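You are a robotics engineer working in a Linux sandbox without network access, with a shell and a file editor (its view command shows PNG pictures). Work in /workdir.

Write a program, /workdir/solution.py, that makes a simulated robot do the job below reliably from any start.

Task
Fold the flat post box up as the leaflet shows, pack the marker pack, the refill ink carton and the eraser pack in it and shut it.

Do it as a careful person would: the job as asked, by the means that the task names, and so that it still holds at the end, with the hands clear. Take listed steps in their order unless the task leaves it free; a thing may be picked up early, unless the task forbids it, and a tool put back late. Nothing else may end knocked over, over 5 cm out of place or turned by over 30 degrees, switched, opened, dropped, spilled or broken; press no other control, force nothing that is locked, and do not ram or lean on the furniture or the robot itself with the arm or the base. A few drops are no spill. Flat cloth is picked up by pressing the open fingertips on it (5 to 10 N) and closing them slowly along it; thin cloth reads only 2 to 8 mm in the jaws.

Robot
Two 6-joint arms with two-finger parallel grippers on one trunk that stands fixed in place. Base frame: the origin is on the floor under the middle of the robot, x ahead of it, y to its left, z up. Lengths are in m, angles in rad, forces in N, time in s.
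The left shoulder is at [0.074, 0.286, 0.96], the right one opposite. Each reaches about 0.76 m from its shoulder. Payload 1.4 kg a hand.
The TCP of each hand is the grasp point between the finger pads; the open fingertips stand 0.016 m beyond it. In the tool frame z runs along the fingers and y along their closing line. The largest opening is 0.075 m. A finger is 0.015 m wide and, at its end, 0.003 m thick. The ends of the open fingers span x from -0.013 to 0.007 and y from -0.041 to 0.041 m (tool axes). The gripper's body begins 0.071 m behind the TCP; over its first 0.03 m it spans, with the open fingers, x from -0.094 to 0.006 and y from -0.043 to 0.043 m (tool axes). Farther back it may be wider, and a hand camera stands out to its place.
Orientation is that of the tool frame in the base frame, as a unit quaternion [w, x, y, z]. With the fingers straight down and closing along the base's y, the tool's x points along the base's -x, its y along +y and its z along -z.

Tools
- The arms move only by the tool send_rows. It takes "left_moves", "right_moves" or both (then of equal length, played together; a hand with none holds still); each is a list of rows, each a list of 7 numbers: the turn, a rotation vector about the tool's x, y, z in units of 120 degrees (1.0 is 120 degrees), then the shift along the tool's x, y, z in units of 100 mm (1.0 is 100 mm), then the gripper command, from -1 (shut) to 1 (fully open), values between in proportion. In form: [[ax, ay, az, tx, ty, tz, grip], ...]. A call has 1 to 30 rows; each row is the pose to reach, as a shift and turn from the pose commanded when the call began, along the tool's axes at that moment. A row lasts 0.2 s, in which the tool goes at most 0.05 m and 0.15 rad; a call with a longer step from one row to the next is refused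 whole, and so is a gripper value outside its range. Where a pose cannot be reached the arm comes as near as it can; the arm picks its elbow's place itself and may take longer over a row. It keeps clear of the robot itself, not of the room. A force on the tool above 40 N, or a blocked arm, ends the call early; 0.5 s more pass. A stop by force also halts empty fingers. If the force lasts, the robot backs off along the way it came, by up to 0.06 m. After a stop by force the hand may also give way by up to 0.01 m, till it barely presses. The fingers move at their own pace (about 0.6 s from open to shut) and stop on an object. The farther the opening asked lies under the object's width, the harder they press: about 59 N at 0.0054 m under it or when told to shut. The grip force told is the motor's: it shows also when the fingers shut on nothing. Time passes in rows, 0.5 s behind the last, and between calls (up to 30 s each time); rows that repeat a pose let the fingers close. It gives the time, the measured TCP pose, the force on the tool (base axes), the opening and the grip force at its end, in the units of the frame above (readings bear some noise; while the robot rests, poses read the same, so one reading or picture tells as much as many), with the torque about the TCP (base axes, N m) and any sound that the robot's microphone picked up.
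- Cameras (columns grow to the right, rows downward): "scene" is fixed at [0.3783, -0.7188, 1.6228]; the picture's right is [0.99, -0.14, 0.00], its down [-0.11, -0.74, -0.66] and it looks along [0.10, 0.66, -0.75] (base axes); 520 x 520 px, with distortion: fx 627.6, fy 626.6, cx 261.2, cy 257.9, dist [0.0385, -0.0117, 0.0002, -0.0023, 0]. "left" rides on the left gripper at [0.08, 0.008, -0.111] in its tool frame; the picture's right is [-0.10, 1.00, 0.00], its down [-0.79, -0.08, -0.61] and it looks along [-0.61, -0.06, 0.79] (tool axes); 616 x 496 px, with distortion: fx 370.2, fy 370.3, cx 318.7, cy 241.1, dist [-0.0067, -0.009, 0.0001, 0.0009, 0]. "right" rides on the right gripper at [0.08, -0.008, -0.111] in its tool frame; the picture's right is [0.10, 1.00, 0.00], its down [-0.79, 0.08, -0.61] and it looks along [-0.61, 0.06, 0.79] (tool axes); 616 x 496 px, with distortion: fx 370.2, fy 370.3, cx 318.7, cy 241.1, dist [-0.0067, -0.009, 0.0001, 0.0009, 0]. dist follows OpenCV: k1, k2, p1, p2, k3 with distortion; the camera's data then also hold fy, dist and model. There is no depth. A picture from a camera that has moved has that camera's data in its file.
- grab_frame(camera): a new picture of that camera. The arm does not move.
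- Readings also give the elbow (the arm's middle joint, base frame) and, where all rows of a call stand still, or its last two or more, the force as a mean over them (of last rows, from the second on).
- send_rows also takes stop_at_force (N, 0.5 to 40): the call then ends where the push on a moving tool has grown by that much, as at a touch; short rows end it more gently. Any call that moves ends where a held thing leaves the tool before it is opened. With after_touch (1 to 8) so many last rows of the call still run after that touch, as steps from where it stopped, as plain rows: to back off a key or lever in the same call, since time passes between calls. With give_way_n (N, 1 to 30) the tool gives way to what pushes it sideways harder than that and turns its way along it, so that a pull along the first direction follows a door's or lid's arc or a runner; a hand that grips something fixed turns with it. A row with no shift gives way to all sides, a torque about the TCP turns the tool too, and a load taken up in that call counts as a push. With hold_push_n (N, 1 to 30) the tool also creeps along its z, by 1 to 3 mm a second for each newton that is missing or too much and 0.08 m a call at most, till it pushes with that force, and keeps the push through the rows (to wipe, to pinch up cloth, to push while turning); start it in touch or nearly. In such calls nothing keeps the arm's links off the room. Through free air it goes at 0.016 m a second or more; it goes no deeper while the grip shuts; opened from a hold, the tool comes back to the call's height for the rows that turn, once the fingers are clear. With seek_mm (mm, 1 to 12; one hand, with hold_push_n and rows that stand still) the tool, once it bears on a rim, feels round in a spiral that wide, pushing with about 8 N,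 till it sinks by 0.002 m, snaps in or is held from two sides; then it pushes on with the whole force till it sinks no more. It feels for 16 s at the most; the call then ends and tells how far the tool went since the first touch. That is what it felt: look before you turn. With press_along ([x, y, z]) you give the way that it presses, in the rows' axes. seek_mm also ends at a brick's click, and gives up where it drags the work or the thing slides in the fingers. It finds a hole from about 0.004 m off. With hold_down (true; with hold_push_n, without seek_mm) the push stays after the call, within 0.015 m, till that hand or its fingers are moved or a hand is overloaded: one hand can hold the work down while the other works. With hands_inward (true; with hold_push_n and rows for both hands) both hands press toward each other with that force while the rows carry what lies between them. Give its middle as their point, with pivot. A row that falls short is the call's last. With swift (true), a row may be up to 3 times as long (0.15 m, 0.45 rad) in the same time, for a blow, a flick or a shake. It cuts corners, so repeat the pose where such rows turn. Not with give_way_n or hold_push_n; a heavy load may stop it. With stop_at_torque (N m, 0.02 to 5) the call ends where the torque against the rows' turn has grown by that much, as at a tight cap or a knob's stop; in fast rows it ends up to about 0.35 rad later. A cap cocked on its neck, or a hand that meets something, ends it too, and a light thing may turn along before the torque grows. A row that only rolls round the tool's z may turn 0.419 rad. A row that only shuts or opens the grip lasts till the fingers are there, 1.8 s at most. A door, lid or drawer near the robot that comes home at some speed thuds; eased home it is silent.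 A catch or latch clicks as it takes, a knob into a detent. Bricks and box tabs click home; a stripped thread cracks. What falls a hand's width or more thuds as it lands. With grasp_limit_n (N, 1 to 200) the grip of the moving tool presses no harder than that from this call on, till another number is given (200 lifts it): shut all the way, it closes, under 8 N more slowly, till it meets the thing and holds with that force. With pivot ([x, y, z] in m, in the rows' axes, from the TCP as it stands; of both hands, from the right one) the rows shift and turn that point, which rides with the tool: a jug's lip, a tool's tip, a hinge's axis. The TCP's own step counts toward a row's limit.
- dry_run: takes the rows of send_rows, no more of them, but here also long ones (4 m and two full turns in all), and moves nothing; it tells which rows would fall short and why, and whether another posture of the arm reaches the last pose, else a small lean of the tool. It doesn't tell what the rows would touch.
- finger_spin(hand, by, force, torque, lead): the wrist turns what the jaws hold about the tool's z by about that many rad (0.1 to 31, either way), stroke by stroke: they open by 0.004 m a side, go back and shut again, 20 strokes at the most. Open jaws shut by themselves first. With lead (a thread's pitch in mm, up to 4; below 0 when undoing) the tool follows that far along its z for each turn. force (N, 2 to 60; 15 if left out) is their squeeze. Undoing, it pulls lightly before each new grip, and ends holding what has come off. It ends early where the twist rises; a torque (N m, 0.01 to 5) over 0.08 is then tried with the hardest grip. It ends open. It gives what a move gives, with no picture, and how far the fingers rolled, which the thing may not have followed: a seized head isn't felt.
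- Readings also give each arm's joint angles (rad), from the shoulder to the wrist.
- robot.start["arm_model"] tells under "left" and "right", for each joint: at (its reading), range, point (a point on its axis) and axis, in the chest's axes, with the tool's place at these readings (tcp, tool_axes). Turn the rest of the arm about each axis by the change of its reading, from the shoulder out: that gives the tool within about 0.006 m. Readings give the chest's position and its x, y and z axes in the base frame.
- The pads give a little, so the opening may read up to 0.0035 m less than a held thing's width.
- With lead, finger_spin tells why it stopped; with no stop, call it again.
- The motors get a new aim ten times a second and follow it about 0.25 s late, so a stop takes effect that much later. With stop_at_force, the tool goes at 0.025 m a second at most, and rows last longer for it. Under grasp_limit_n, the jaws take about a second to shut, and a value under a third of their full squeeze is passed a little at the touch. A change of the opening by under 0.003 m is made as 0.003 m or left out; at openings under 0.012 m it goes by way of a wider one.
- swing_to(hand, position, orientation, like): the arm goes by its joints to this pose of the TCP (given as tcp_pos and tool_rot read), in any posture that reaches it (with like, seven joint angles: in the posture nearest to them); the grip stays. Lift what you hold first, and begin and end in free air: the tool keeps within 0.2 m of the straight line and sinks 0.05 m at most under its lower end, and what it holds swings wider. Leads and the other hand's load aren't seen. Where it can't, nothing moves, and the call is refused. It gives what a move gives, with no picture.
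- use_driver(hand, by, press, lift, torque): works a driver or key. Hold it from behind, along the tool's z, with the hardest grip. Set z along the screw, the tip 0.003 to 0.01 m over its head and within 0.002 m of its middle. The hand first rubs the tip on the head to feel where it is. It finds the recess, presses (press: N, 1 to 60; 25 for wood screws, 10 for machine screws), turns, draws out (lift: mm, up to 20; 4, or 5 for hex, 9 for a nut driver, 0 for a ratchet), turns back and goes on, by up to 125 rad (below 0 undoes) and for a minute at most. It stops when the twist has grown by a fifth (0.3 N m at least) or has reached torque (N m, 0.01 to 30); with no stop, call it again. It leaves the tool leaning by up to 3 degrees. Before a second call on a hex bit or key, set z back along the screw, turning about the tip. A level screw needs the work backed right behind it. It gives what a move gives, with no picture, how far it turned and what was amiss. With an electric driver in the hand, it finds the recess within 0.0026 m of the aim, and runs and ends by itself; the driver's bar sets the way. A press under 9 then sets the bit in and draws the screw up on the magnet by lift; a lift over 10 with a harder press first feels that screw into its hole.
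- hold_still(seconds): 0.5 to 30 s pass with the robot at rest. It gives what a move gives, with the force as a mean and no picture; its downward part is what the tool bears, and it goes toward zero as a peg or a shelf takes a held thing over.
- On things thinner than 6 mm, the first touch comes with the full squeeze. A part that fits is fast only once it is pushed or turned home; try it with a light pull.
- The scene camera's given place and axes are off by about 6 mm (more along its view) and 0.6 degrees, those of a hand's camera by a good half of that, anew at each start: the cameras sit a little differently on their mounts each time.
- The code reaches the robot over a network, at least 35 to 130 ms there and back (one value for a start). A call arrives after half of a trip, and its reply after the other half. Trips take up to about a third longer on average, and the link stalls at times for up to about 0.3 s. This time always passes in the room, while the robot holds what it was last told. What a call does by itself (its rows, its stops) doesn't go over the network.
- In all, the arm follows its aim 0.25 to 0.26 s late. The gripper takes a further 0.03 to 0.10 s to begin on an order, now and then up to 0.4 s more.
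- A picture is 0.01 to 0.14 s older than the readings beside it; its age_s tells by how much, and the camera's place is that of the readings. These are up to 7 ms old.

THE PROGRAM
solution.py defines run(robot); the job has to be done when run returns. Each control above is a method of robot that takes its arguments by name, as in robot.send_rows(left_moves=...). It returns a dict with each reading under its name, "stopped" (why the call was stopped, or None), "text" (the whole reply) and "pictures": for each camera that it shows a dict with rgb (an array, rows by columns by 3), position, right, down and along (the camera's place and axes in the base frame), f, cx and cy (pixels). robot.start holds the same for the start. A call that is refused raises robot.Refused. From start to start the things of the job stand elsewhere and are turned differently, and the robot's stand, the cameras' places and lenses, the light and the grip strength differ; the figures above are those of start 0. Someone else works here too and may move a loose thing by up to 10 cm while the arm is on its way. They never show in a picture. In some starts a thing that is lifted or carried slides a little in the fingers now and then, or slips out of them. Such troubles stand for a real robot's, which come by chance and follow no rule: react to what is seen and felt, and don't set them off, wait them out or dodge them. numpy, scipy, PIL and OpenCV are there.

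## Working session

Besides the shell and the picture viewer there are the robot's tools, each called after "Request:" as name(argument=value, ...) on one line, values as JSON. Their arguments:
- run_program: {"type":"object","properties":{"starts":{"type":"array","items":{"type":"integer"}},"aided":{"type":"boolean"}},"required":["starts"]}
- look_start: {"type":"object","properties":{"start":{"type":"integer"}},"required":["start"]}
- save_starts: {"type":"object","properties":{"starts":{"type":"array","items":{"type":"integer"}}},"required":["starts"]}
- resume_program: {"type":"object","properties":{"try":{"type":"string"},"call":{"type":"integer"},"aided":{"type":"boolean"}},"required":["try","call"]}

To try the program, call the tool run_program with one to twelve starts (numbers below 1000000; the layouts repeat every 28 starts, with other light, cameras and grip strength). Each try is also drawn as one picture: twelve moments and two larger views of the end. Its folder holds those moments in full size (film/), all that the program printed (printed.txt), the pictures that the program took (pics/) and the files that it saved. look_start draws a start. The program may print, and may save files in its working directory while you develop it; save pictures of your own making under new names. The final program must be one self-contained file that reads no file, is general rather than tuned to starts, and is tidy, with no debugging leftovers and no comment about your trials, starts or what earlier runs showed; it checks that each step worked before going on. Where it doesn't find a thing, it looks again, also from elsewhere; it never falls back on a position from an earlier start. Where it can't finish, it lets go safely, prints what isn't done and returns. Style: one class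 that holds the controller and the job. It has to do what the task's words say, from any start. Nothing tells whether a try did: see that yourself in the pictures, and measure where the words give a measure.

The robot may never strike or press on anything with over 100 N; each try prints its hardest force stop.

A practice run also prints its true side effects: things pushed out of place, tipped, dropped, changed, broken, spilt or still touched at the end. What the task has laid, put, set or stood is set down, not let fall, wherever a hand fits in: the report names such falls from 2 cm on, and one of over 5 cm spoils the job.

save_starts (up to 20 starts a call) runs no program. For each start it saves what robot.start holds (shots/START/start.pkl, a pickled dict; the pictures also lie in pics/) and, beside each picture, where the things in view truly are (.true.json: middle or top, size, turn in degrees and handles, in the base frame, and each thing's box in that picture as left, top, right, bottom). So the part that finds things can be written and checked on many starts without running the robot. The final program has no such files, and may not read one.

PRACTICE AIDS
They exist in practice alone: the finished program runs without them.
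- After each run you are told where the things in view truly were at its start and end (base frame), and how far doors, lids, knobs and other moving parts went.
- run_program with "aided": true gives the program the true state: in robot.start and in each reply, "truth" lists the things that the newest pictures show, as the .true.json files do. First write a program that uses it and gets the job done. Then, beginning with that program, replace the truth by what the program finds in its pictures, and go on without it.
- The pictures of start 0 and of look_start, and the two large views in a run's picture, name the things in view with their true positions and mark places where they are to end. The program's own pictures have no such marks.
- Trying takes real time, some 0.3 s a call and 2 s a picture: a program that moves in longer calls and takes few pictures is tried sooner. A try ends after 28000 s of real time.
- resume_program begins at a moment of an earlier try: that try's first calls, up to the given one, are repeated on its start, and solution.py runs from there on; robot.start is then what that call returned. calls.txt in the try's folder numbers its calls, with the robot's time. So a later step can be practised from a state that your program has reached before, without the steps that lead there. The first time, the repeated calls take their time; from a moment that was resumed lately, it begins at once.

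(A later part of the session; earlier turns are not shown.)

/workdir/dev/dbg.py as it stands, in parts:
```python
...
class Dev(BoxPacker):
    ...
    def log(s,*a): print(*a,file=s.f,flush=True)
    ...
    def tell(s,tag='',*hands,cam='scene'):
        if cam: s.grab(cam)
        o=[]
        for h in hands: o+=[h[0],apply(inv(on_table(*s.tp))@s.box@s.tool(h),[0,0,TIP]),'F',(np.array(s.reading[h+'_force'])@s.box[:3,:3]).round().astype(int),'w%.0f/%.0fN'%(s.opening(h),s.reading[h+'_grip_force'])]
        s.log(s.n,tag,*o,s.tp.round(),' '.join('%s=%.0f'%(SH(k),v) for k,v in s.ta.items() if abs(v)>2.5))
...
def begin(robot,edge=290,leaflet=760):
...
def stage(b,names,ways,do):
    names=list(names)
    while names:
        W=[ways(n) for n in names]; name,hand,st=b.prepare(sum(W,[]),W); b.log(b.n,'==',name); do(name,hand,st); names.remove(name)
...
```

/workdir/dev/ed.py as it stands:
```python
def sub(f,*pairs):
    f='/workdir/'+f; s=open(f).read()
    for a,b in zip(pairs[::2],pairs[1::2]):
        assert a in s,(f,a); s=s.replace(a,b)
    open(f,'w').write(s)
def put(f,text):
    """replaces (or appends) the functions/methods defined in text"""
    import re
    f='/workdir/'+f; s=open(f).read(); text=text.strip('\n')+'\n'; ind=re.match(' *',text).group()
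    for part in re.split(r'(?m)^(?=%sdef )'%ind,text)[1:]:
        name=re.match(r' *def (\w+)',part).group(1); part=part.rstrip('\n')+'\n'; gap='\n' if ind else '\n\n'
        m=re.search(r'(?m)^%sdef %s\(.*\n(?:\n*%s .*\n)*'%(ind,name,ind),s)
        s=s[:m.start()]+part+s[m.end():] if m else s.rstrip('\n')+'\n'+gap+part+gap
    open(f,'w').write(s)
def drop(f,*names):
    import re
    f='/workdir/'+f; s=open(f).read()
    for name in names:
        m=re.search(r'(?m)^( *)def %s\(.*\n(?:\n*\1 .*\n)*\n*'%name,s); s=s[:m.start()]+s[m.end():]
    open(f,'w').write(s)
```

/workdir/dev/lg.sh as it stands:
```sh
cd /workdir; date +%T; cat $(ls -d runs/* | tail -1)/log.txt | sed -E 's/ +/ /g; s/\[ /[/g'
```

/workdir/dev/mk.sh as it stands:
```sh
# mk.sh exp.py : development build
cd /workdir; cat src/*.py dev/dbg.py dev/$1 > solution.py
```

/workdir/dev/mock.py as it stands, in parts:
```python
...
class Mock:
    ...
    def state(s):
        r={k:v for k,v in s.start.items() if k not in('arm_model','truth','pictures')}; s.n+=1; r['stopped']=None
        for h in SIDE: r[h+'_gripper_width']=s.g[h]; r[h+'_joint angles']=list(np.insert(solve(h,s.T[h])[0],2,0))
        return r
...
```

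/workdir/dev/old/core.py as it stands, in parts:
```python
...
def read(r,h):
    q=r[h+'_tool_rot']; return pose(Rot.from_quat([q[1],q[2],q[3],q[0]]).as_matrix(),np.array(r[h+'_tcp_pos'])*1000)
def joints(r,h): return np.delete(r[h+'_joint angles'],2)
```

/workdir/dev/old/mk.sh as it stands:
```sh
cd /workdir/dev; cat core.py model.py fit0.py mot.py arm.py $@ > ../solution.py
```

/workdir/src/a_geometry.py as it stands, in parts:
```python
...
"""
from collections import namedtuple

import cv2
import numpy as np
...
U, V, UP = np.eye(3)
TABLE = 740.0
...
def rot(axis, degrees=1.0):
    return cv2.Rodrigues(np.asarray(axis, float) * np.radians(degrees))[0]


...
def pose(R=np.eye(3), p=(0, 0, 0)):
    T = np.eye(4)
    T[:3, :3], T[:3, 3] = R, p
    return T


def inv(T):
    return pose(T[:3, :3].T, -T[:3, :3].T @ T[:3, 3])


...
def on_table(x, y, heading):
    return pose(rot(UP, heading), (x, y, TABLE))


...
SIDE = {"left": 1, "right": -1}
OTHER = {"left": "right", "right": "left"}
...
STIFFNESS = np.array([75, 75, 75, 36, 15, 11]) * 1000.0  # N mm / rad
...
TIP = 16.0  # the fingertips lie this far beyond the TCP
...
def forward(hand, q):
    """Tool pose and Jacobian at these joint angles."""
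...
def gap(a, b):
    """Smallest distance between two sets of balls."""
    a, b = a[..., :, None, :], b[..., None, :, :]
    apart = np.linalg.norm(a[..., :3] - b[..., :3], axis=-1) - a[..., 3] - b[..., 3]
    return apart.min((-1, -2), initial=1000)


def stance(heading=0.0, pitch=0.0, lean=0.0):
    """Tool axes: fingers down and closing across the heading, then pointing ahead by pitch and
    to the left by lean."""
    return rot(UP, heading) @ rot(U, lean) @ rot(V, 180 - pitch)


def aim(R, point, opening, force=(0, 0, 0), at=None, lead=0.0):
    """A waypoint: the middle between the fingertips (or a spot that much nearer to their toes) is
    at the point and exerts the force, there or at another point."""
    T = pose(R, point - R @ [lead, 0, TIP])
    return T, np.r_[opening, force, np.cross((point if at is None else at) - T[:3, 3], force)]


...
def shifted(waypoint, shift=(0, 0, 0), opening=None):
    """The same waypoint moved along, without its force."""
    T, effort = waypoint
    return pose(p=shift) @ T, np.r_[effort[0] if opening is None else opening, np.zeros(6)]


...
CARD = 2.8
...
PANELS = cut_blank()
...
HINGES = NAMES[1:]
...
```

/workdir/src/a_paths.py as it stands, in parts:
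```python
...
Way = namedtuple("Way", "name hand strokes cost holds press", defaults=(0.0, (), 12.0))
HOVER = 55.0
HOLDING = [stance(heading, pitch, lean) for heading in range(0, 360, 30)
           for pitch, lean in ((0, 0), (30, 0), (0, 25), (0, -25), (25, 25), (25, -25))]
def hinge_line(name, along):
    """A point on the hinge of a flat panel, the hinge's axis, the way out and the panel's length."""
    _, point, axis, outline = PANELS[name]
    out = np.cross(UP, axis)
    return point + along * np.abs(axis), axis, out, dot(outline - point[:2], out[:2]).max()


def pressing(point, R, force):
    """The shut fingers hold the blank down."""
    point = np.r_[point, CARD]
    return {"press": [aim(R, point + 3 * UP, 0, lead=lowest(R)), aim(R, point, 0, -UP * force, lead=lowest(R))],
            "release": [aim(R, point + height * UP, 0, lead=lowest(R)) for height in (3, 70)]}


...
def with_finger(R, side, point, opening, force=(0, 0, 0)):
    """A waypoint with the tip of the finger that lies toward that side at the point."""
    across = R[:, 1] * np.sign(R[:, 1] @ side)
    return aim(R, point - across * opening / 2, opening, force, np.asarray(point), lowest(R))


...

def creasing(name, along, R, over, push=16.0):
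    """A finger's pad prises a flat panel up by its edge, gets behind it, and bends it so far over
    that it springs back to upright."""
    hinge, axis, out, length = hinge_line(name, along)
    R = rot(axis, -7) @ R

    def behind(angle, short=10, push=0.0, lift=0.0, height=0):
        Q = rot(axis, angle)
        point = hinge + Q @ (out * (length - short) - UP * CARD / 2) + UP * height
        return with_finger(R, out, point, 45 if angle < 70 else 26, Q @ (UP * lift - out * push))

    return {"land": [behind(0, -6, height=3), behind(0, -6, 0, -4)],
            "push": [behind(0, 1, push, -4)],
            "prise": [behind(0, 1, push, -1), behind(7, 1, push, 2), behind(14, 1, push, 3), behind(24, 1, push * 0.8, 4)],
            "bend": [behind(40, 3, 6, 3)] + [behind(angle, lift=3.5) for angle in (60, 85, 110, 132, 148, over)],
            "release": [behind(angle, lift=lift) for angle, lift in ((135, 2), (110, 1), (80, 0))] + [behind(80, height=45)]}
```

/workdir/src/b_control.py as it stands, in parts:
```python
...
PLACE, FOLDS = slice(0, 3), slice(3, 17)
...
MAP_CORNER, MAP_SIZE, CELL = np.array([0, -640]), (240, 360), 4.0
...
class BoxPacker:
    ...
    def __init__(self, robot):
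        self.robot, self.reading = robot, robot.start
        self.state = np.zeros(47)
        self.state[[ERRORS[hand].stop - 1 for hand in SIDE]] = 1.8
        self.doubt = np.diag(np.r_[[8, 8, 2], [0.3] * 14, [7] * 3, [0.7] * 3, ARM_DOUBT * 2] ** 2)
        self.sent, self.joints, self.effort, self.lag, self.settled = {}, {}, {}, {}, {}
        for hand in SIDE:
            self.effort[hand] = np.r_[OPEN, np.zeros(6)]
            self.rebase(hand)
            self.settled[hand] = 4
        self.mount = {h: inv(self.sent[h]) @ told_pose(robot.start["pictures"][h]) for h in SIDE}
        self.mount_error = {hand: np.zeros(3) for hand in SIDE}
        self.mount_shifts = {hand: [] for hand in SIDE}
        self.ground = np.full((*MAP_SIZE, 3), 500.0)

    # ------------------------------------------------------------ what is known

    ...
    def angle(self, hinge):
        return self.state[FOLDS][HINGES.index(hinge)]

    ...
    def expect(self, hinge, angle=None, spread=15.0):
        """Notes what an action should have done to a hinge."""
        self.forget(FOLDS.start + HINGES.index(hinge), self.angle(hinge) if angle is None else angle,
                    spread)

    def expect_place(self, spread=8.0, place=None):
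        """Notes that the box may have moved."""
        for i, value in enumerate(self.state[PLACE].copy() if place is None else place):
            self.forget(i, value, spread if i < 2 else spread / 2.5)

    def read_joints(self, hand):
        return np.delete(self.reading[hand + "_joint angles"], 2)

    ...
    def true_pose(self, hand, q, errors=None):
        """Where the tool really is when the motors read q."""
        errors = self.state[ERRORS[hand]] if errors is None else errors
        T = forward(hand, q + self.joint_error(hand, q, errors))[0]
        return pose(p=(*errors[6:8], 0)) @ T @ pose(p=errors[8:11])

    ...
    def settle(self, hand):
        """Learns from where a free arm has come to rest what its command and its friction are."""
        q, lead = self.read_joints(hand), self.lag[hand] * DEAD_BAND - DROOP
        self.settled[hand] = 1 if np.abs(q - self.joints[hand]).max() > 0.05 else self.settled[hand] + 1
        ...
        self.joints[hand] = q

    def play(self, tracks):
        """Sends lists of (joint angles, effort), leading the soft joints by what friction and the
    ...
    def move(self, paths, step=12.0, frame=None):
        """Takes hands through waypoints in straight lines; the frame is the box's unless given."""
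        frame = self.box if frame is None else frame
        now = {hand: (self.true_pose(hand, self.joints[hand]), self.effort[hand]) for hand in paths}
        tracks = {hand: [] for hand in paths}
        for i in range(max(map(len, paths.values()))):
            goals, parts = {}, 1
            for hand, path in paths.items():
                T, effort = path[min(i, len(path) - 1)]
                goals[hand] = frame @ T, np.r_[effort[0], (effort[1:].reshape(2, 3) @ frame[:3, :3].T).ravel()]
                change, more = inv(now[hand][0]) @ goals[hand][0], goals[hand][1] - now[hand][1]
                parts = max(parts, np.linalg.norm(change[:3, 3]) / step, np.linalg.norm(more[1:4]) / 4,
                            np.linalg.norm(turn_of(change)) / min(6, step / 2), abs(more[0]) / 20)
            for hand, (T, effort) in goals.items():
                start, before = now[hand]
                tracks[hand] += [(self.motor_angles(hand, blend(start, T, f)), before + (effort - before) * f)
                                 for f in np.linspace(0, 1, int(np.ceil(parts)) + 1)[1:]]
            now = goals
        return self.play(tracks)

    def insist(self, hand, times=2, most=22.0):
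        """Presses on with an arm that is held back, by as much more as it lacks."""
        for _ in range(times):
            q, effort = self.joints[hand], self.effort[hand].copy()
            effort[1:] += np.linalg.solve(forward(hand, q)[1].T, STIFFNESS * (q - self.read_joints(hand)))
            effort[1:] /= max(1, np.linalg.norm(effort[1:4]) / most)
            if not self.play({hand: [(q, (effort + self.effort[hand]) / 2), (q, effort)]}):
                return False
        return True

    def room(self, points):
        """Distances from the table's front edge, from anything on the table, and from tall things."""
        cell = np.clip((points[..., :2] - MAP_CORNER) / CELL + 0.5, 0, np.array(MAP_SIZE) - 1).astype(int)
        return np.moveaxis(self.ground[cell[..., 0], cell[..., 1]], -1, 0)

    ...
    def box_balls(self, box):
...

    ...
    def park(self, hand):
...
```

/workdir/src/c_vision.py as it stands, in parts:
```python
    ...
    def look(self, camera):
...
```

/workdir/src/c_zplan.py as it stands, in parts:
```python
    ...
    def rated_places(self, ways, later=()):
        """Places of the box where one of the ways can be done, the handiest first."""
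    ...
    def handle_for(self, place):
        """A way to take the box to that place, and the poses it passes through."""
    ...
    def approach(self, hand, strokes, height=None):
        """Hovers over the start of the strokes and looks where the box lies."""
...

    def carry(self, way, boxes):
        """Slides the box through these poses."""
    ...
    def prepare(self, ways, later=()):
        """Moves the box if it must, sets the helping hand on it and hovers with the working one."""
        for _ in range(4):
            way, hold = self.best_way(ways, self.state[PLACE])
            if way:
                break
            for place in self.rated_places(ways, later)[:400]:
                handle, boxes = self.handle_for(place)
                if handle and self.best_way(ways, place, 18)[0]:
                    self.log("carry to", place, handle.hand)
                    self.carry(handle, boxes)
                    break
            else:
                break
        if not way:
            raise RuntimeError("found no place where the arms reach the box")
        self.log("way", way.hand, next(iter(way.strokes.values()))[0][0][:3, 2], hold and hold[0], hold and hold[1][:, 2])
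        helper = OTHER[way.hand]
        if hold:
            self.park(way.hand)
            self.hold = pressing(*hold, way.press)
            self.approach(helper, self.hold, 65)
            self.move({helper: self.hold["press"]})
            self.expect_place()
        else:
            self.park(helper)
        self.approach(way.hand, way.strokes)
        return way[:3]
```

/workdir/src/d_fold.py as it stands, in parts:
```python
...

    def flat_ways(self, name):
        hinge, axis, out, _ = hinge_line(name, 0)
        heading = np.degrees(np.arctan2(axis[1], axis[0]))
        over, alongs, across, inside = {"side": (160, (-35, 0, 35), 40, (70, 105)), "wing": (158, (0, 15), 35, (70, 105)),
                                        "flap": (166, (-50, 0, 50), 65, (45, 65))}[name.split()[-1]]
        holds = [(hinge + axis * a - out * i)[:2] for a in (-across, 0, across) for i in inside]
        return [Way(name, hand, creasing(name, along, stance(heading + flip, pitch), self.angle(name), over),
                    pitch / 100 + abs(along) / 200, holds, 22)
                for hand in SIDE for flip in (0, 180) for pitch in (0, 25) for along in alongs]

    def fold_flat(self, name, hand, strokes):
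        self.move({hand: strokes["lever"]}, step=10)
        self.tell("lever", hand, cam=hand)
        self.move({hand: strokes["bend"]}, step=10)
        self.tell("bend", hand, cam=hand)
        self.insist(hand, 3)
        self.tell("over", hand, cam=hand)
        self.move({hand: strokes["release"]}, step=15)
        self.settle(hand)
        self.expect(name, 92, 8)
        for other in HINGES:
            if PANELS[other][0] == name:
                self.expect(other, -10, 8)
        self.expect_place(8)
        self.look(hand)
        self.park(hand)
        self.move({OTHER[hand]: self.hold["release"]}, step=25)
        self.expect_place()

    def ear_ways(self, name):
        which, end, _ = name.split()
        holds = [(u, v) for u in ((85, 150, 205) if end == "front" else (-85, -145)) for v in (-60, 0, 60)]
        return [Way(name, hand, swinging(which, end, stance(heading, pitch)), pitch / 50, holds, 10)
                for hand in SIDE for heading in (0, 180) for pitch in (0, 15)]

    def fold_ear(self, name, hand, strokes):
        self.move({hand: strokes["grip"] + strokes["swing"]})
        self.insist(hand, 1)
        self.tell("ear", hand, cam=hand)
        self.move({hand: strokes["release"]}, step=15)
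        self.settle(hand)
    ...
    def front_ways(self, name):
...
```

```bash
cd /workdir && cat > /tmp/e.py <<'EOF'
exec(open('/workdir/dev/ed.py').read())
put('src/a_paths.py','''
def creasing(name, along, R, over, push=16.0):
    """A finger's pad prises a flat panel up by its edge, gets behind it, and bends it so far over
    that it springs back to upright."""
    hinge, axis, out, length = hinge_line(name, along)
    R = rot(axis, -5) @ R

    def behind(angle, short=10, push=0.0, lift=0.0, height=0):
        Q = rot(axis, angle)
        point = hinge + Q @ (out * (length - short) - UP * CARD / 2) + UP * height
        return with_finger(R, out, point, np.interp(angle, (30, 90), (60, 26)), Q @ (UP * lift - out * push))

    return {"land": [behind(0, -5, height=5), behind(0, -5, 0, -3.5)],
            "push": [behind(0, 1, 0.75 * push, -3.5)],
            "lift": [behind(0, 1, 0.75 * push), behind(4, 1, 0.75 * push, 1), behind(9, 1, 0.75 * push, 2)],
            "break": [behind(14, 1, push, 3), behind(26, 1, push, 4)],
            "bend": [behind(40, 3, 6, 3)] + [behind(angle, lift=3.5) for angle in (60, 85, 110, 132, 148, over)],
            "release": [behind(angle, lift=lift) for angle, lift in ((135, 2), (110, 1), (80, 0))] + [behind(80, height=45)]}
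''')
sub('src/b_control.py','np.linalg.norm(more[1:4]) / 4,','np.linalg.norm(more[1:4]) * 3 / step,')
put('src/b_control.py','''
    def insist(self, hand, times=2, most=22.0):
        """Presses on with an arm that is held back, by as much more as it lacks."""
        q, effort = self.joints[hand], self.effort[hand]
        J = forward(hand, q)[1]
        for _ in range(times):
            torques = effort[1:] @ J
            more = 1 + max(0, torques @ (q - self.read_joints(hand)) / (torques @ (torques / STIFFNESS)))
            effort = np.r_[effort[0], effort[1:] * min(more, most / np.linalg.norm(effort[1:4]))]
            if not self.play({hand: [(q, (effort + self.effort[hand]) / 2), (q, effort)]}):
                return False
        return True
''')
put('src/c_zplan.py','''
    def work(self, hand, path, step=12.0):
        """Moves one hand while the other, if it holds the blank, leans against its push."""
        paths = {hand: path}
        if self.hold:
            T, effort = self.hold["press"][-1]
            T = inv(self.box) @ self.true_pose(OTHER[hand], self.joints[OTHER[hand]])
            paths[OTHER[hand]] = [(T, effort + aim(T[:3, :3], UP, 0, [-0.4, -0.4, 0] * push[1:4])[1]) for _, push in path]
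        return self.move(paths, step)
''')
sub('src/c_zplan.py','''        helper = OTHER[way.hand]
        if hold:''','''        helper, self.hold = OTHER[way.hand], None
        if hold:''')
sub('src/d_fold.py','stance(heading + flip, pitch), self.angle(name), over)','stance(heading + flip, pitch), over)','for pitch in (0, 25) for along','for pitch in (12, 28) for along')
put('src/d_fold.py','''
    def fold_flat(self, name, hand, strokes):
        self.move({hand: [shifted(strokes["land"][0], 5 * UP)]})
        for key in ("land", "push", "lift", "break"):
            self.work(hand, strokes[key], 4)
            self.tell(key, hand, cam=hand)
        self.work(hand, strokes["bend"], 10)
        self.tell("bend", hand, cam=hand)
        for _ in range(3):
            self.insist(hand, 1)
            self.tell("over", hand, cam=hand)
        self.move({hand: strokes["release"]}, step=15)
        self.settle(hand)
        self.expect(name, 92, 8)
        for other in HINGES:
            if PANELS[other][0] == name:
                self.expect(other, -10, 8)
        self.expect_place(8)
        self.look(hand)
        self.park(hand)
        self.move({OTHER[hand]: self.hold["release"]}, step=25)
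        self.expect_place()
''')
EOF
python3 /tmp/e.py; cat > dev/x.py <<'EOF'
def run(robot):
    b=begin(robot)
    stage(b,['left side','right side'],b.flat_ways,b.fold_flat)
    if min(b.ta['left side'],b.ta['right side'])<75: return
    stage(b,[h for h in HINGES if 'ear' in h],b.ear_ways,b.fold_ear)
    _,h,S=b.prepare(b.front_ways('front'))
    b.tell('ready',h)
EOF
sh dev/mk.sh x.py; python3 dev/mock.py 0|tail -12
```

```text
way left [ 0.2 -0.1 -1. ] [-40.  -13.5] [ 0.6  0.1 -0.8]
6 == left side
carry to [400.  100.    9.7] left
way right [ 0.2  0.1 -1. ] [-40.   13.5] [ 0.6 -0.1 -0.8]
28 == right side
 mock ok 40 calls 70.0 s
```

Request:
run_program(starts=[0], aided=true)

```text
start 0: the program crashed; ended at 45 s after 31 calls; force stops 0; side effects: none; picture: runs/033_start0/film.png
truly, at the start (base frame, m): flat post box middle [0.441, 0.028, 0.741], turned -80.0 degrees; marker pack middle [0.481, -0.239, 0.758], turned 106.0 degrees; flat post box inside top [0.442, 0.029, 0.743], turned -80.0 degrees; refill ink carton middle [0.568, -0.238, 0.76], turned 99.0 degrees; eraser pack middle [0.639, -0.19, 0.757], turned 111.0 degrees; flat post box inner wall middle [0.303, 0.005, 0.741], turned to -0.0 degrees (shut 90.0, open 0.0); flat post box wall top middle [0.329, 0.009, 0.741], turned to -0.0 degrees (shut 90.0, open 0.0); flat post box front wall middle [0.356, 0.014, 0.741], turned to -0.0 degrees (shut 90.0, open 0.0); flat post box left front ear middle [0.335, 0.128, 0.741], turned to -0.0 degrees (shut 90.0, open 0.0); flat post box right front ear middle [0.374, -0.1, 0.741], turned to -0.0 degrees (shut 90.0, open 0.0); flat post box left side middle [0.421, 0.142, 0.741], turned to 0.0 degrees (shut 90.0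, open 0.0); flat post box right side middle [0.46, -0.086, 0.741], turned to 0.0 degrees (shut 90.0, open 0.0); flat post box back wall middle [0.525, 0.043, 0.741], turned to -0.0 degrees (shut 90.0, open 0.0); flat post box left back ear middle [0.505, 0.156, 0.741], turned to 0.0 degrees (shut 90.0, open 0.0); flat post box right back ear middle [0.544, -0.071, 0.741], turned to 0.0 degrees (shut 90.0, open 0.0); flat post box lid middle [0.605, 0.056, 0.741], turned to -0.0 degrees (shut 90.0, open 0.0)
truly, at the end (base frame, m): flat post box middle [0.442, 0.029, 0.742], turned -80.0 degrees; marker pack middle [0.481, -0.239, 0.758], turned 106.0 degrees; flat post box inside top [0.443, 0.03, 0.743], turned -80.0 degrees; refill ink carton middle [0.568, -0.238, 0.76], turned 99.0 degrees; eraser pack middle [0.639, -0.19, 0.757], turned 111.0 degrees; flat post box front wall middle [0.357, 0.015, 0.742], turned to 0.0 degrees (shut 90.0, open 0.0); flat post box wall top middle [0.33, 0.01, 0.742], turned to -0.0 degrees (shut 90.0, open 0.0); flat post box right side middle [0.461, -0.085, 0.742], turned to 0.0 degrees (shut 90.0, open 0.0); flat post box right front ear middle [0.375, -0.099, 0.742], turned to 0.0 degrees (shut 90.0, open 0.0); flat post box inner wall middle [0.304, 0.006, 0.742], turned to -0.0 degrees (shut 90.0, open 0.0); flat post box back wall middle [0.526, 0.044, 0.742], turned to 0.0 degrees (shut 90.0, open 0.0); flat post box left side middle [0.422, 0.143, 0.745], turned to 7.8 degrees (shut 90.0, open 0.0); flat post box left front ear middle [0.336, 0.128, 0.745], turned to 0.0 degrees (shut 90.0, open 0.0); flat post box right back ear middle [0.545, -0.07, 0.742], turned to 0.0 degrees (shut 90.0, open 0.0); flat post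 box left back ear middle [0.506, 0.157, 0.745], turned to 0.0 degrees (shut 90.0, open 0.0); flat post box lid middle [0.606, 0.057, 0.742], turned to -0.0 degrees (shut 90.0, open 0.0)
truly, parts that move: flat post box inner wall turns from 90 (shut) to 0 (open) degrees: -0 at the start, -0 to -0 on the way, -0 at the end; flat post box wall top turns from 90 (shut) to 0 (open) degrees: -0 at the start, -0 to -0 on the way, -0 at the end; flat post box front wall turns from 90 (shut) to 0 (open) degrees: -0 at the start, -0 to -0 on the way, 0 at the end; flat post box left front ear turns from 90 (shut) to 0 (open) degrees: -0 at the start, -0 to -0 on the way, 0 at the end; flat post box right front ear turns from 90 (shut) to 0 (open) degrees: -0 at the start, -0 to -0 on the way, 0 at the end; flat post box left side turns from 90 (shut) to 0 (open) degrees: 0 at the start, 0 to 27.4 on the way, 7.8 at the end; flat post box right side turns from 90 (shut) to 0 (open) degrees: 0 at the start, 0 to 0 on the way, 0 at the end; flat post box back wall turns from 90 (shut) to 0 (open) degrees: -0 at the start, -0 to -0 on the way, 0 at the end
Traceback (most recent call last):
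  File "solution.py", line 1105, in run
    stage(b,['left side','right side'],b.flat_ways,b.fold_flat)
    ~~~~~^^^^^^^^^^^^^^^^^^^^^^^^^^^^^^^^^^^^^^^^^^^^^^^^^^^^^^
  File "solution.py", line 1100, in stage
    W=[ways(n) for n in names]; name,hand,st=b.prepare(sum(W,[]),W); b.log(b.n,'==',name); do(name,hand,st); names.remove(name)
                                             ~~~~~~~~~^^^^^^^^^^^^^
  File "solution.py", line 936, in prepare
    raise RuntimeError("found no place where the arms reach the box")
RuntimeError: found no place where the arms reach the box
```

```bash
sh /workdir/dev/lg.sh
```

```text
12:43:02
2 look l 0.86 [4.5 -0. 0.2] 
way left [0.2 -0.1 -1. ] [-40. -13.5] [0.6 0.1 -0.8]
9 look l 0.85 [3.5 -3.6 0.4] 
10 == left side
13 land l [5.7 112.4 4.6] F [-2 1 7] w60/0N [441. 29. 10.] 
15 push l [3.9 100.7 5.5] F [3 6 1] w61/4N [441. 29. 10.] 
17 lift l [5.1 99.9 15. ] F [2 8 -5] w61/4N [441. 29. 10.] ls=11
19 break l [3.9 94.6 27.7] F [4 10 -2] w61/5N [441. 29. 10.] ls=27
21 bend l [5.3 35.6 11.3] F [-4 5 0] w26/0N [441. 29. 10.] ls=8
23 over l [5.2 35.5 11.3] F [-4 3 2] w26/0N [441. 29. 10.] ls=8
25 over l [5.2 35.5 11.3] F [-3 2 1] w26/0N [441. 29. 10.] ls=8
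27 over l [5.2 35.5 11.3] F [-2 3 2] w26/0N [441. 29. 10.] ls=8
29 look l 0.74 [3.8 -3.6 0.9] ls=84(8) lfe=-10?(0) lbe=-10?(0)
```

```bash
cd /workdir && cat > /tmp/e.py <<'EOF'
exec(open('/workdir/dev/ed.py').read())
drop('src/a_paths.py','creasing')
put('src/a_paths.py','''
def prising(name, along, R, push):
    """A finger's pad pushes against the edge of a flat panel and lifts it till its crease gives."""
    hinge, axis, out, length = hinge_line(name, along)

    def at_edge(angle, outside=-1, push=0.0, lift=0.0, height=0):
        Q = rot(axis, angle)
        point = hinge + Q @ (out * (length + outside) - UP * CARD / 2) + UP * height
        return with_finger(rot(axis, -5) @ R, out, point, 60, Q @ (UP * lift - out * push))

    return {"land": [at_edge(0, 5, height=5), at_edge(0, 5, lift=-3.5)],
            "push": [at_edge(0, push=12, lift=-3.5)],
            "lift": [at_edge(angle, push=12, lift=angle / 4.5) for angle in (0, 4, 9)]
            + [at_edge(angle, push=push, lift=push / 4.5) for angle in (15, 30)],
            "release": [at_edge(24, push=5, lift=2), at_edge(24, 8, height=25)]}


def bending(name, along, R, now, over, force):
    """A finger gets behind a raised panel and bends it so far over that it springs back to upright."""
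    hinge, axis, out, length = hinge_line(name, along)
    R, drop = rot(axis, -7) @ R, np.clip(length * np.sin(np.radians(now)) - 2.5, 3, 10)

    def behind(angle, force=force, outside=0, height=0):
        Q = rot(axis, angle)
        point, push = hinge + Q @ (out * length - UP * CARD / 2), Q @ UP * force
        if angle < 50:
            point, push = point - UP * drop, (UP / 2 - 2 * out) * force
        else:
            point -= 10 * rot(axis, max(angle, 90)) @ out
        return with_finger(R, out, point + out * outside + UP * height, np.interp(angle, (30, 90), (60, 26)), push)

    return {"enter": [behind(now, 0, 9, 12), behind(now, 0, 9), behind(now, 0)],
            "bend": [behind(angle) for angle in (now, 25, 40, 60, 85, 110, 132, 148, over) if now <= angle <= over],
            "release": [behind(135, 2), behind(110, 1), behind(80, 0), behind(80, 0, 0, 45)]}
''')
sub('src/a_paths.py','HOVER = 55.0','Hold = namedtuple("Hold", "hand point R")\nHOVER = 55.0')
sub('src/b_control.py','        self.ground = np.full((*MAP_SIZE, 3), 500.0)\n','        self.ground = np.full((*MAP_SIZE, 3), 500.0)\n        self.hold = None\n')
put('src/c_zplan.py','''
    def best_way(self, ways, place, spare=10, kept=None):
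        """The cheapest of the ways that can be done at that place, and a hold for the other hand."""
        box, rated = on_table(*place)[None], []
        for way in ways:
            leeway, balls = self.leeway(way.hand, box, way.strokes)
            if leeway[0] > spare and not (kept and (kept.hand == way.hand or kept.point not in way.holds)):
                rated.append((way.cost - min(leeway[0], 50) / 50, len(rated), way, balls[0]))
        for _, _, way, balls in sorted(rated):
            if not way.holds:
                return way, None
            holds = [kept] if kept else [Hold(OTHER[way.hand], point, R) for point in way.holds for R in HOLDING]
            poses = box @ np.array([[pose(R, np.r_[point, z] - TIP * R[:, 2]) for z in (0, 70)] for _, point, R in holds])
            ease, helper = self.ease(OTHER[way.hand], poses, 0)
            standing = self.box_balls(box[0])
            leeway = np.min([ease, self.room(poses[:, 0, :3, 3])[0] - 10,
                             gap(helper[:, 0], standing[standing[:, 2] > TABLE + 10]) + 17], 0)
            for i in np.flatnonzero(leeway > spare):
                leeway[i] = min(leeway[i], gap(helper[i, 0], balls.reshape(-1, 4)) - 10)
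            i = np.argmax(np.minimum(leeway, 45) - 40 * poses[:, 0, 2, 2] * (leeway > spare))
            if leeway[i] > spare:
                return way, holds[i]
        return None, None

    def let_go(self):
        """Takes the helping hand off the blank."""
        if self.hold:
            self.move({self.hold.hand: pressing(*self.hold[1:], 0)["release"]}, step=20)
            self.hold = None
            self.expect_place()

    def prepare(self, ways, later=()):
        """Moves the box if it must, sets the helping hand on it and hovers with the working one."""
        way, hold = self.best_way(ways, self.state[PLACE], 3, self.hold) if self.hold else (None, None)
        for _ in range(0 if way else 4):
            self.let_go()
            way, hold = self.best_way(ways, self.state[PLACE])
            if way:
                break
            for place in self.rated_places(ways, later)[:400]:
                handle, boxes = self.handle_for(place)
                if handle and self.best_way(ways, place, 18)[0]:
                    self.log("carry to", place, handle.hand)
                    self.carry(handle, boxes)
                    break
            else:
                break
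        if not way:
            raise RuntimeError("found no place where the arms reach the box")
        self.log("way", way.name, way.hand, next(iter(way.strokes.values()))[0][0][:3, 2], hold and hold[1], hold and hold[2][:, 2])
        if not hold:
            self.park(OTHER[way.hand])
        elif not self.hold:
            self.park(way.hand)
            self.hold, strokes = hold, pressing(*hold[1:], way.press)
            self.approach(hold.hand, strokes, 65)
            self.move({hold.hand: strokes["press"]}, step=9)
            self.expect_place()
        self.approach(way.hand, way.strokes)
        return way[:3]

    def work(self, hand, path, step=12.0):
        """Moves one hand while the other, if it holds the blank, leans against its push."""
        paths = {hand: path}
        if self.hold:
            helper = self.hold.hand
            T, down = inv(self.box) @ self.true_pose(helper, self.joints[helper]), self.effort[helper][3] * UP
            paths[helper] = [(T, aim(T[:3, :3], UP, 0, down - [0.4, 0.4, 0] * push[1:4])[1]) for _, push in path]
        return self.move(paths, step)
''')
put('src/d_fold.py','''
    def flat_ways(self, name):
        hinge, axis, out, _ = hinge_line(name, 0)
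        heading, now = np.degrees(np.arctan2(axis[1], axis[0])), self.angle(name)
        over, force, alongs, across, inside = {"side": (160, 4, (-35, 0, 35), 40, (70, 105)), "wing": (158, 4, (0, 15), 35, (70, 105)),
                                               "flap": (166, 5.5, (-50, 0, 50), 65, (45, 65))}[name.split()[-1]]
        holds = [tuple(hinge + axis * a - out * i)[:2] for a in (-across, 0, across) for i in inside]
        ways = []
        for flip, pitch, along in product((0, 180), (12, 28), alongs):
            R = stance(heading + flip, pitch)
            strokes = bending(name, along, R, now, over, force)
            if now < 6:
                strokes = dict(prising(name, along, R, 4 * force), later=strokes["bend"])
            ways += [Way(name, hand, strokes, pitch / 100 + abs(along) / 200, holds, 22) for hand in SIDE]
        return ways

    def fold_flat(self, name, hand, strokes):
        if "land" in strokes:
            self.move({hand: [shifted(strokes["land"][0], 5 * UP)]})
            all(self.work(hand, strokes[key], 4) for key in ("land", "push", "lift"))
            self.tell("lift", hand, cam=hand)
            self.expect(name, 15, 8)
        else:
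            self.move({hand: strokes["enter"]}, step=8)
            self.work(hand, strokes["bend"], 8)
            self.tell("bend", hand, cam=hand)
            for _ in range(3):
                self.insist(hand, 1)
                self.tell("over", hand, cam=hand)
            self.expect(name, 80, 20)
            for other in HINGES:
                if PANELS[other][0] == name:
                    self.expect(other, -10, 8)
        self.work(hand, strokes["release"], 15)
        self.settle(hand)
        self.expect_place(8)
        self.look(hand)

    def fold_ear(self, name, hand, strokes):
        self.move({hand: strokes["grip"] + strokes["swing"]})
        self.tell("ear", hand, cam=hand)
        self.move({hand: strokes["release"]}, step=15)
        self.settle(hand)
        self.expect(name, 85, 12)
        self.expect(PANELS[name][0], spread=5)
        self.expect_place()
        self.look(hand)

    def fold(self, names, least, ways_for, act):
        """Works on these hinges till each rests at that angle at least."""
        for _ in range(5 * len(names)):
            options = [ways_for(name) for name in names if self.angle(name) < least]
            if not options:
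                return
            act(*self.prepare(sum(options, []), options))
        raise RuntimeError("could not fold " + ", ".join(name for name in names if self.angle(name) < least))
''')
sub('src/a_geometry.py','from collections import namedtuple\n','from collections import namedtuple\nfrom itertools import product\n')
EOF
python3 /tmp/e.py; cat > dev/x.py <<'EOF'
def run(robot):
    b=begin(robot)
    b.fold(['left side','right side'],80,b.flat_ways,b.fold_flat)
    b.fold([h for h in HINGES if 'ear' in h],70,b.ear_ways,b.fold_ear)
    _,h,S=b.prepare(b.front_ways('front'))
    b.tell('ready',h)
EOF
sh dev/mk.sh x.py; python3 dev/mock.py 0|tail -22
```

```text
way left side left [ 0.2 -0.1 -1. ] (np.float64(-40.0), np.float64(-13.5)) [ 0.6  0.1 -0.8]
way left side left [ 0.2 -0.1 -1. ] (np.float64(-40.0), np.float64(-13.5)) [ 0.6  0.1 -0.8]
carry to [400.  100.    9.7] left
way right side right [ 0.2  0.1 -1. ] (np.float64(-40.0), np.float64(13.5)) [ 0.2 -0.4 -0.9]
way right side right [ 0.2  0.1 -1. ] (np.float64(-40.0), np.float64(13.5)) [ 0.2 -0.4 -0.9]
way right front ear right [-0.  0. -1.] (205, 60) [ 0.2 -0.4 -0.9]
way left front ear left [-0.2 -0.1 -1. ] (85, -60) [ 0.4  0.2 -0.9]
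carry to [425.  125.   93.7] left
way left back ear left [ 0. -0. -1.] (-145, 0) [ 0.4 -0.  -0.9]
way right back ear left [-0. -0. -1.] (-145, 0) [ 0.4 -0.  -0.9]
way front right [ 0.4 -0.3 -0.9] (5, 50) [-0.4 -0.2 -0.9]
 mock ok 92 calls 222.2 s
```

Request:
run_program(starts=[0], aided=true)

```text
start 0: the program crashed; ended at 11 s after 4 calls; force stops 0; side effects: none; picture: runs/034_start0/film.png
truly, at the start (base frame, m): flat post box middle [0.441, 0.028, 0.741], turned -80.0 degrees; marker pack middle [0.481, -0.239, 0.758], turned 106.0 degrees; flat post box inside top [0.442, 0.029, 0.743], turned -80.0 degrees; refill ink carton middle [0.568, -0.238, 0.76], turned 99.0 degrees; eraser pack middle [0.639, -0.19, 0.757], turned 111.0 degrees; flat post box inner wall middle [0.303, 0.005, 0.741], turned to -0.0 degrees (shut 90.0, open 0.0); flat post box wall top middle [0.329, 0.009, 0.741], turned to -0.0 degrees (shut 90.0, open 0.0); flat post box front wall middle [0.356, 0.014, 0.741], turned to -0.0 degrees (shut 90.0, open 0.0); flat post box left front ear middle [0.335, 0.128, 0.741], turned to -0.0 degrees (shut 90.0, open 0.0); flat post box right front ear middle [0.374, -0.1, 0.741], turned to -0.0 degrees (shut 90.0, open 0.0); flat post box left side middle [0.421, 0.142, 0.741], turned to 0.0 degrees (shut 90.0, open 0.0); flat post box right side middle [0.46, -0.086, 0.741], turned to 0.0 degrees (shut 90.0, open 0.0); flat post box back wall middle [0.525, 0.043, 0.741], turned to -0.0 degrees (shut 90.0, open 0.0); flat post box left back ear middle [0.505, 0.156, 0.741], turned to 0.0 degrees (shut 90.0, open 0.0); flat post box right back ear middle [0.544, -0.071, 0.741], turned to 0.0 degrees (shut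 90.0, open 0.0); flat post box lid middle [0.605, 0.056, 0.741], turned to -0.0 degrees (shut 90.0, open 0.0)
truly, at the end (base frame, m): flat post box middle [0.441, 0.028, 0.741], turned -80.0 degrees; marker pack middle [0.481, -0.239, 0.758], turned 106.0 degrees; flat post box inside top [0.442, 0.029, 0.743], turned -80.0 degrees; refill ink carton middle [0.568, -0.238, 0.76], turned 99.0 degrees; eraser pack middle [0.639, -0.19, 0.757], turned 111.0 degrees; flat post box front wall middle [0.356, 0.014, 0.741], turned to -0.0 degrees (shut 90.0, open 0.0); flat post box wall top middle [0.329, 0.009, 0.741], turned to -0.0 degrees (shut 90.0, open 0.0); flat post box inner wall middle [0.303, 0.005, 0.741], turned to -0.0 degrees (shut 90.0, open 0.0); flat post box right front ear middle [0.374, -0.1, 0.741], turned to -0.0 degrees (shut 90.0, open 0.0); flat post box right side middle [0.46, -0.086, 0.741], turned to 0.0 degrees (shut 90.0, open 0.0); flat post box back wall middle [0.525, 0.043, 0.741], turned to -0.0 degrees (shut 90.0, open 0.0); flat post box left front ear middle [0.335, 0.128, 0.741], turned to -0.0 degrees (shut 90.0, open 0.0); flat post box left side middle [0.421, 0.142, 0.741], turned to 0.0 degrees (shut 90.0, open 0.0); flat post box right back ear middle [0.544, -0.071, 0.741], turned to 0.0 degrees (shut 90.0, open 0.0); flat post box left back ear middle [0.505, 0.156, 0.741], turned to 0.0 degrees (shut 90.0, open 0.0); flat post box lid middle [0.605, 0.056, 0.741], turned to -0.0 degrees (shut 90.0, open 0.0)
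truly, parts that move: flat post box inner wall turns from 90 (shut) to 0 (open) degrees: -0 at the start, -0 to -0 on the way, -0 at the end; flat post box wall top turns from 90 (shut) to 0 (open) degrees: -0 at the start, -0 to -0 on the way, -0 at the end; flat post box front wall turns from 90 (shut) to 0 (open) degrees: -0 at the start, -0 to -0 on the way, -0 at the end; flat post box left front ear turns from 90 (shut) to 0 (open) degrees: -0 at the start, -0 to -0 on the way, -0 at the end; flat post box right front ear turns from 90 (shut) to 0 (open) degrees: -0 at the start, -0 to -0 on the way, -0 at the end; flat post box left side turns from 90 (shut) to 0 (open) degrees: 0 at the start, 0 to 0 on the way, 0 at the end; flat post box right side turns from 90 (shut) to 0 (open) degrees: 0 at the start, 0 to 0 on the way, 0 at the end; flat post box back wall turns from 90 (shut) to 0 (open) degrees: -0 at the start, -0 to -0 on the way, -0 at the end
Traceback (most recent call last):
  File "solution.py", line 1141, in run
    b.fold(['left side','right side'],80,b.flat_ways,b.fold_flat)
    ~~~~~~^^^^^^^^^^^^^^^^^^^^^^^^^^^^^^^^^^^^^^^^^^^^^^^^^^^^^^^
  File "solution.py", line 1051, in fold
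    act(*self.prepare(sum(options, []), options))
         ~~~~~~~~~~~~^^^^^^^^^^^^^^^^^^^^^^^^^^^
  File "solution.py", line 963, in prepare
    self.approach(hold.hand, strokes, 65)
    ~~~~~~~~~~~~~^^^^^^^^^^^^^^^^^^^^^^^^
  File "solution.py", line 923, in approach
    self.travel(hand, hover)
    ~~~~~~~~~~~^^^^^^^^^^^^^
  File "solution.py", line 646, in travel
    self.play({hand: [(self.motor_angles(hand, T), np.r_[opening if i else before, np.zeros(6)])
    ~~~~~~~~~^^^^^^^^^^^^^^^^^^^^^^^^^^^^^^^^^^^^^^^^^^^^^^^^^^^^^^^^^^^^^^^^^^^^^^^^^^^^^^^^^^^
  File "solution.py", line 1100, in play
    r=BoxPacker.play(s,tracks); s.mark(); return r
                                ~~~~~~^^
  File "solution.py", line 1093, in mark
    def mark(s): pickle.dump(dict(time=s.reading['time'],q={h:s.read_joints(h) for h in SIDE},vars=s.vars()),s.sf); s.sf.flush()
                 ~~~~~~~~~~~^^^^^^^^^^^^^^^^^^^^^^^^^^^^^^^^^^^^^^^^^^^^^^^^^^^^^^^^^^^^^^^^^^^^^^^^^^^^^^^^^^^^^^
_pickle.PicklingError: Can't pickle <class '<run_path>.Hold'>: import of module '<run_path>' failed
```

```bash
cd /workdir; sed -i "s/sed -E 's/sed -E 's\/np.float64\/\/g; s/" dev/lg.sh; sh /workdir/dev/lg.sh
```

```text
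12:52:36
2 look l 0.86 [4.5 -0. 0.2] 
way left side left [0.2 -0.1 -1. ] ((-40.0), (-13.5)) [0.6 0.1 -0.8]
```

```bash
cd /workdir; cat >> dev/dbg.py <<'EOF'
import builtins, traceback
Hold.__module__='builtins'; builtins.Hold=Hold
EOF
cat > dev/tail.py <<'EOF'

_run=run
def run(robot):
    try: _run(robot)
    except Exception as e:
        with open('log.txt','a') as f: print('CRASH',repr(e)[:300],[(t.name,t.lineno) for t in traceback.extract_tb(e.__traceback__)][-5:],file=f)
EOF
echo 'cd /workdir; cat src/*.py dev/dbg.py dev/$1 dev/tail.py > solution.py' > dev/mk.sh; sh dev/mk.sh x.py
```

```text
(no output)
```

Request:
run_program(starts=[0], aided=true)

```text
start 0: the program ran to its end; ended at 564 s after 235 calls; force stops 0; side effects: post box back is still touched; picture: runs/035_start0/film.png
truly, at the start (base frame, m): flat post box middle [0.441, 0.028, 0.741], turned -80.0 degrees; marker pack middle [0.481, -0.239, 0.758], turned 106.0 degrees; flat post box inside top [0.442, 0.029, 0.743], turned -80.0 degrees; refill ink carton middle [0.568, -0.238, 0.76], turned 99.0 degrees; eraser pack middle [0.639, -0.19, 0.757], turned 111.0 degrees; flat post box inner wall middle [0.303, 0.005, 0.741], turned to -0.0 degrees (shut 90.0, open 0.0); flat post box wall top middle [0.329, 0.009, 0.741], turned to -0.0 degrees (shut 90.0, open 0.0); flat post box front wall middle [0.356, 0.014, 0.741], turned to -0.0 degrees (shut 90.0, open 0.0); flat post box left front ear middle [0.335, 0.128, 0.741], turned to -0.0 degrees (shut 90.0, open 0.0); flat post box right front ear middle [0.374, -0.1, 0.741], turned to -0.0 degrees (shut 90.0, open 0.0); flat post box left side middle [0.421, 0.142, 0.741], turned to 0.0 degrees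 (shut 90.0, open 0.0); flat post box right side middle [0.46, -0.086, 0.741], turned to 0.0 degrees (shut 90.0, open 0.0); flat post box back wall middle [0.525, 0.043, 0.741], turned to -0.0 degrees (shut 90.0, open 0.0); flat post box left back ear middle [0.505, 0.156, 0.741], turned to 0.0 degrees (shut 90.0, open 0.0); flat post box right back ear middle [0.544, -0.071, 0.741], turned to 0.0 degrees (shut 90.0, open 0.0); flat post box lid middle [0.605, 0.056, 0.741], turned to -0.0 degrees (shut 90.0, open 0.0)
truly, at the end (base frame, m): flat post box middle [0.403, 0.1, 0.742], turned -80.0 degrees; marker pack middle [0.481, -0.239, 0.758], turned 106.0 degrees; flat post box inside top [0.405, 0.1, 0.743], turned -80.0 degrees; refill ink carton middle [0.568, -0.238, 0.76], turned 99.0 degrees; eraser pack middle [0.639, -0.19, 0.757], turned 111.0 degrees; flat post box right back ear middle [0.504, 0.015, 0.764], turned to -15.1 degrees (shut 90.0, open 0.0); flat post box back wall middle [0.487, 0.115, 0.741], turned to -0.0 degrees (shut 90.0, open 0.0); flat post box right side middle [0.42, 0.006, 0.765], turned to 82.6 degrees (shut 90.0, open 0.0); flat post box right lid wing middle [0.588, 0.027, 0.742], turned to 0.0 degrees (shut 90.0, open 0.0); flat post box left front ear middle [0.3, 0.188, 0.764], turned to -22.0 degrees (shut 90.0, open 0.0); flat post box left side middle [0.386, 0.192, 0.766], turned to 83.5 degrees (shut 90.0, open 0.0); flat post box lid middle [0.567, 0.129, 0.742], turned to 0.1 degrees (shut 90.0, open 0.0); flat post box front wall middle [0.319, 0.084, 0.742], turned to 0.0 degrees (shut 90.0, open 0.0); flat post box wall top middle [0.292, 0.08, 0.742], turned to -0.0 degrees (shut 90.0, open 0.0); flat post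 box inner wall middle [0.265, 0.075, 0.741], turned to -0.0 degrees (shut 90.0, open 0.0); flat post box right front ear middle [0.336, -0.016, 0.764], turned to -15.1 degrees (shut 90.0, open 0.0)
truly, parts that move: flat post box inner wall turns from 90 (shut) to 0 (open) degrees: -0 at the start, -0 to -0 on the way, -0 at the end; flat post box wall top turns from 90 (shut) to 0 (open) degrees: -0 at the start, -0 to -0 on the way, -0 at the end; flat post box front wall turns from 90 (shut) to 0 (open) degrees: -0 at the start, -0 to 0.1 on the way, 0 at the end; flat post box left front ear turns from 90 (shut) to 0 (open) degrees: -0 at the start, -39.3 to -0 on the way, -22 at the end; flat post box right front ear turns from 90 (shut) to 0 (open) degrees: -0 at the start, -33.2 to 0.1 on the way, -15.1 at the end; flat post box left side turns from 90 (shut) to 0 (open) degrees: 0 at the start, 0 to 150.1 on the way, 83.5 at the end; flat post box right side turns from 90 (shut) to 0 (open) degrees: 0 at the start, 0 to 148.4 on the way, 82.6 at the end; flat post box back wall turns from 90 (shut) to 0 (open) degrees: -0 at the start, -0.3 to -0 on the way, -0 at the end
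```

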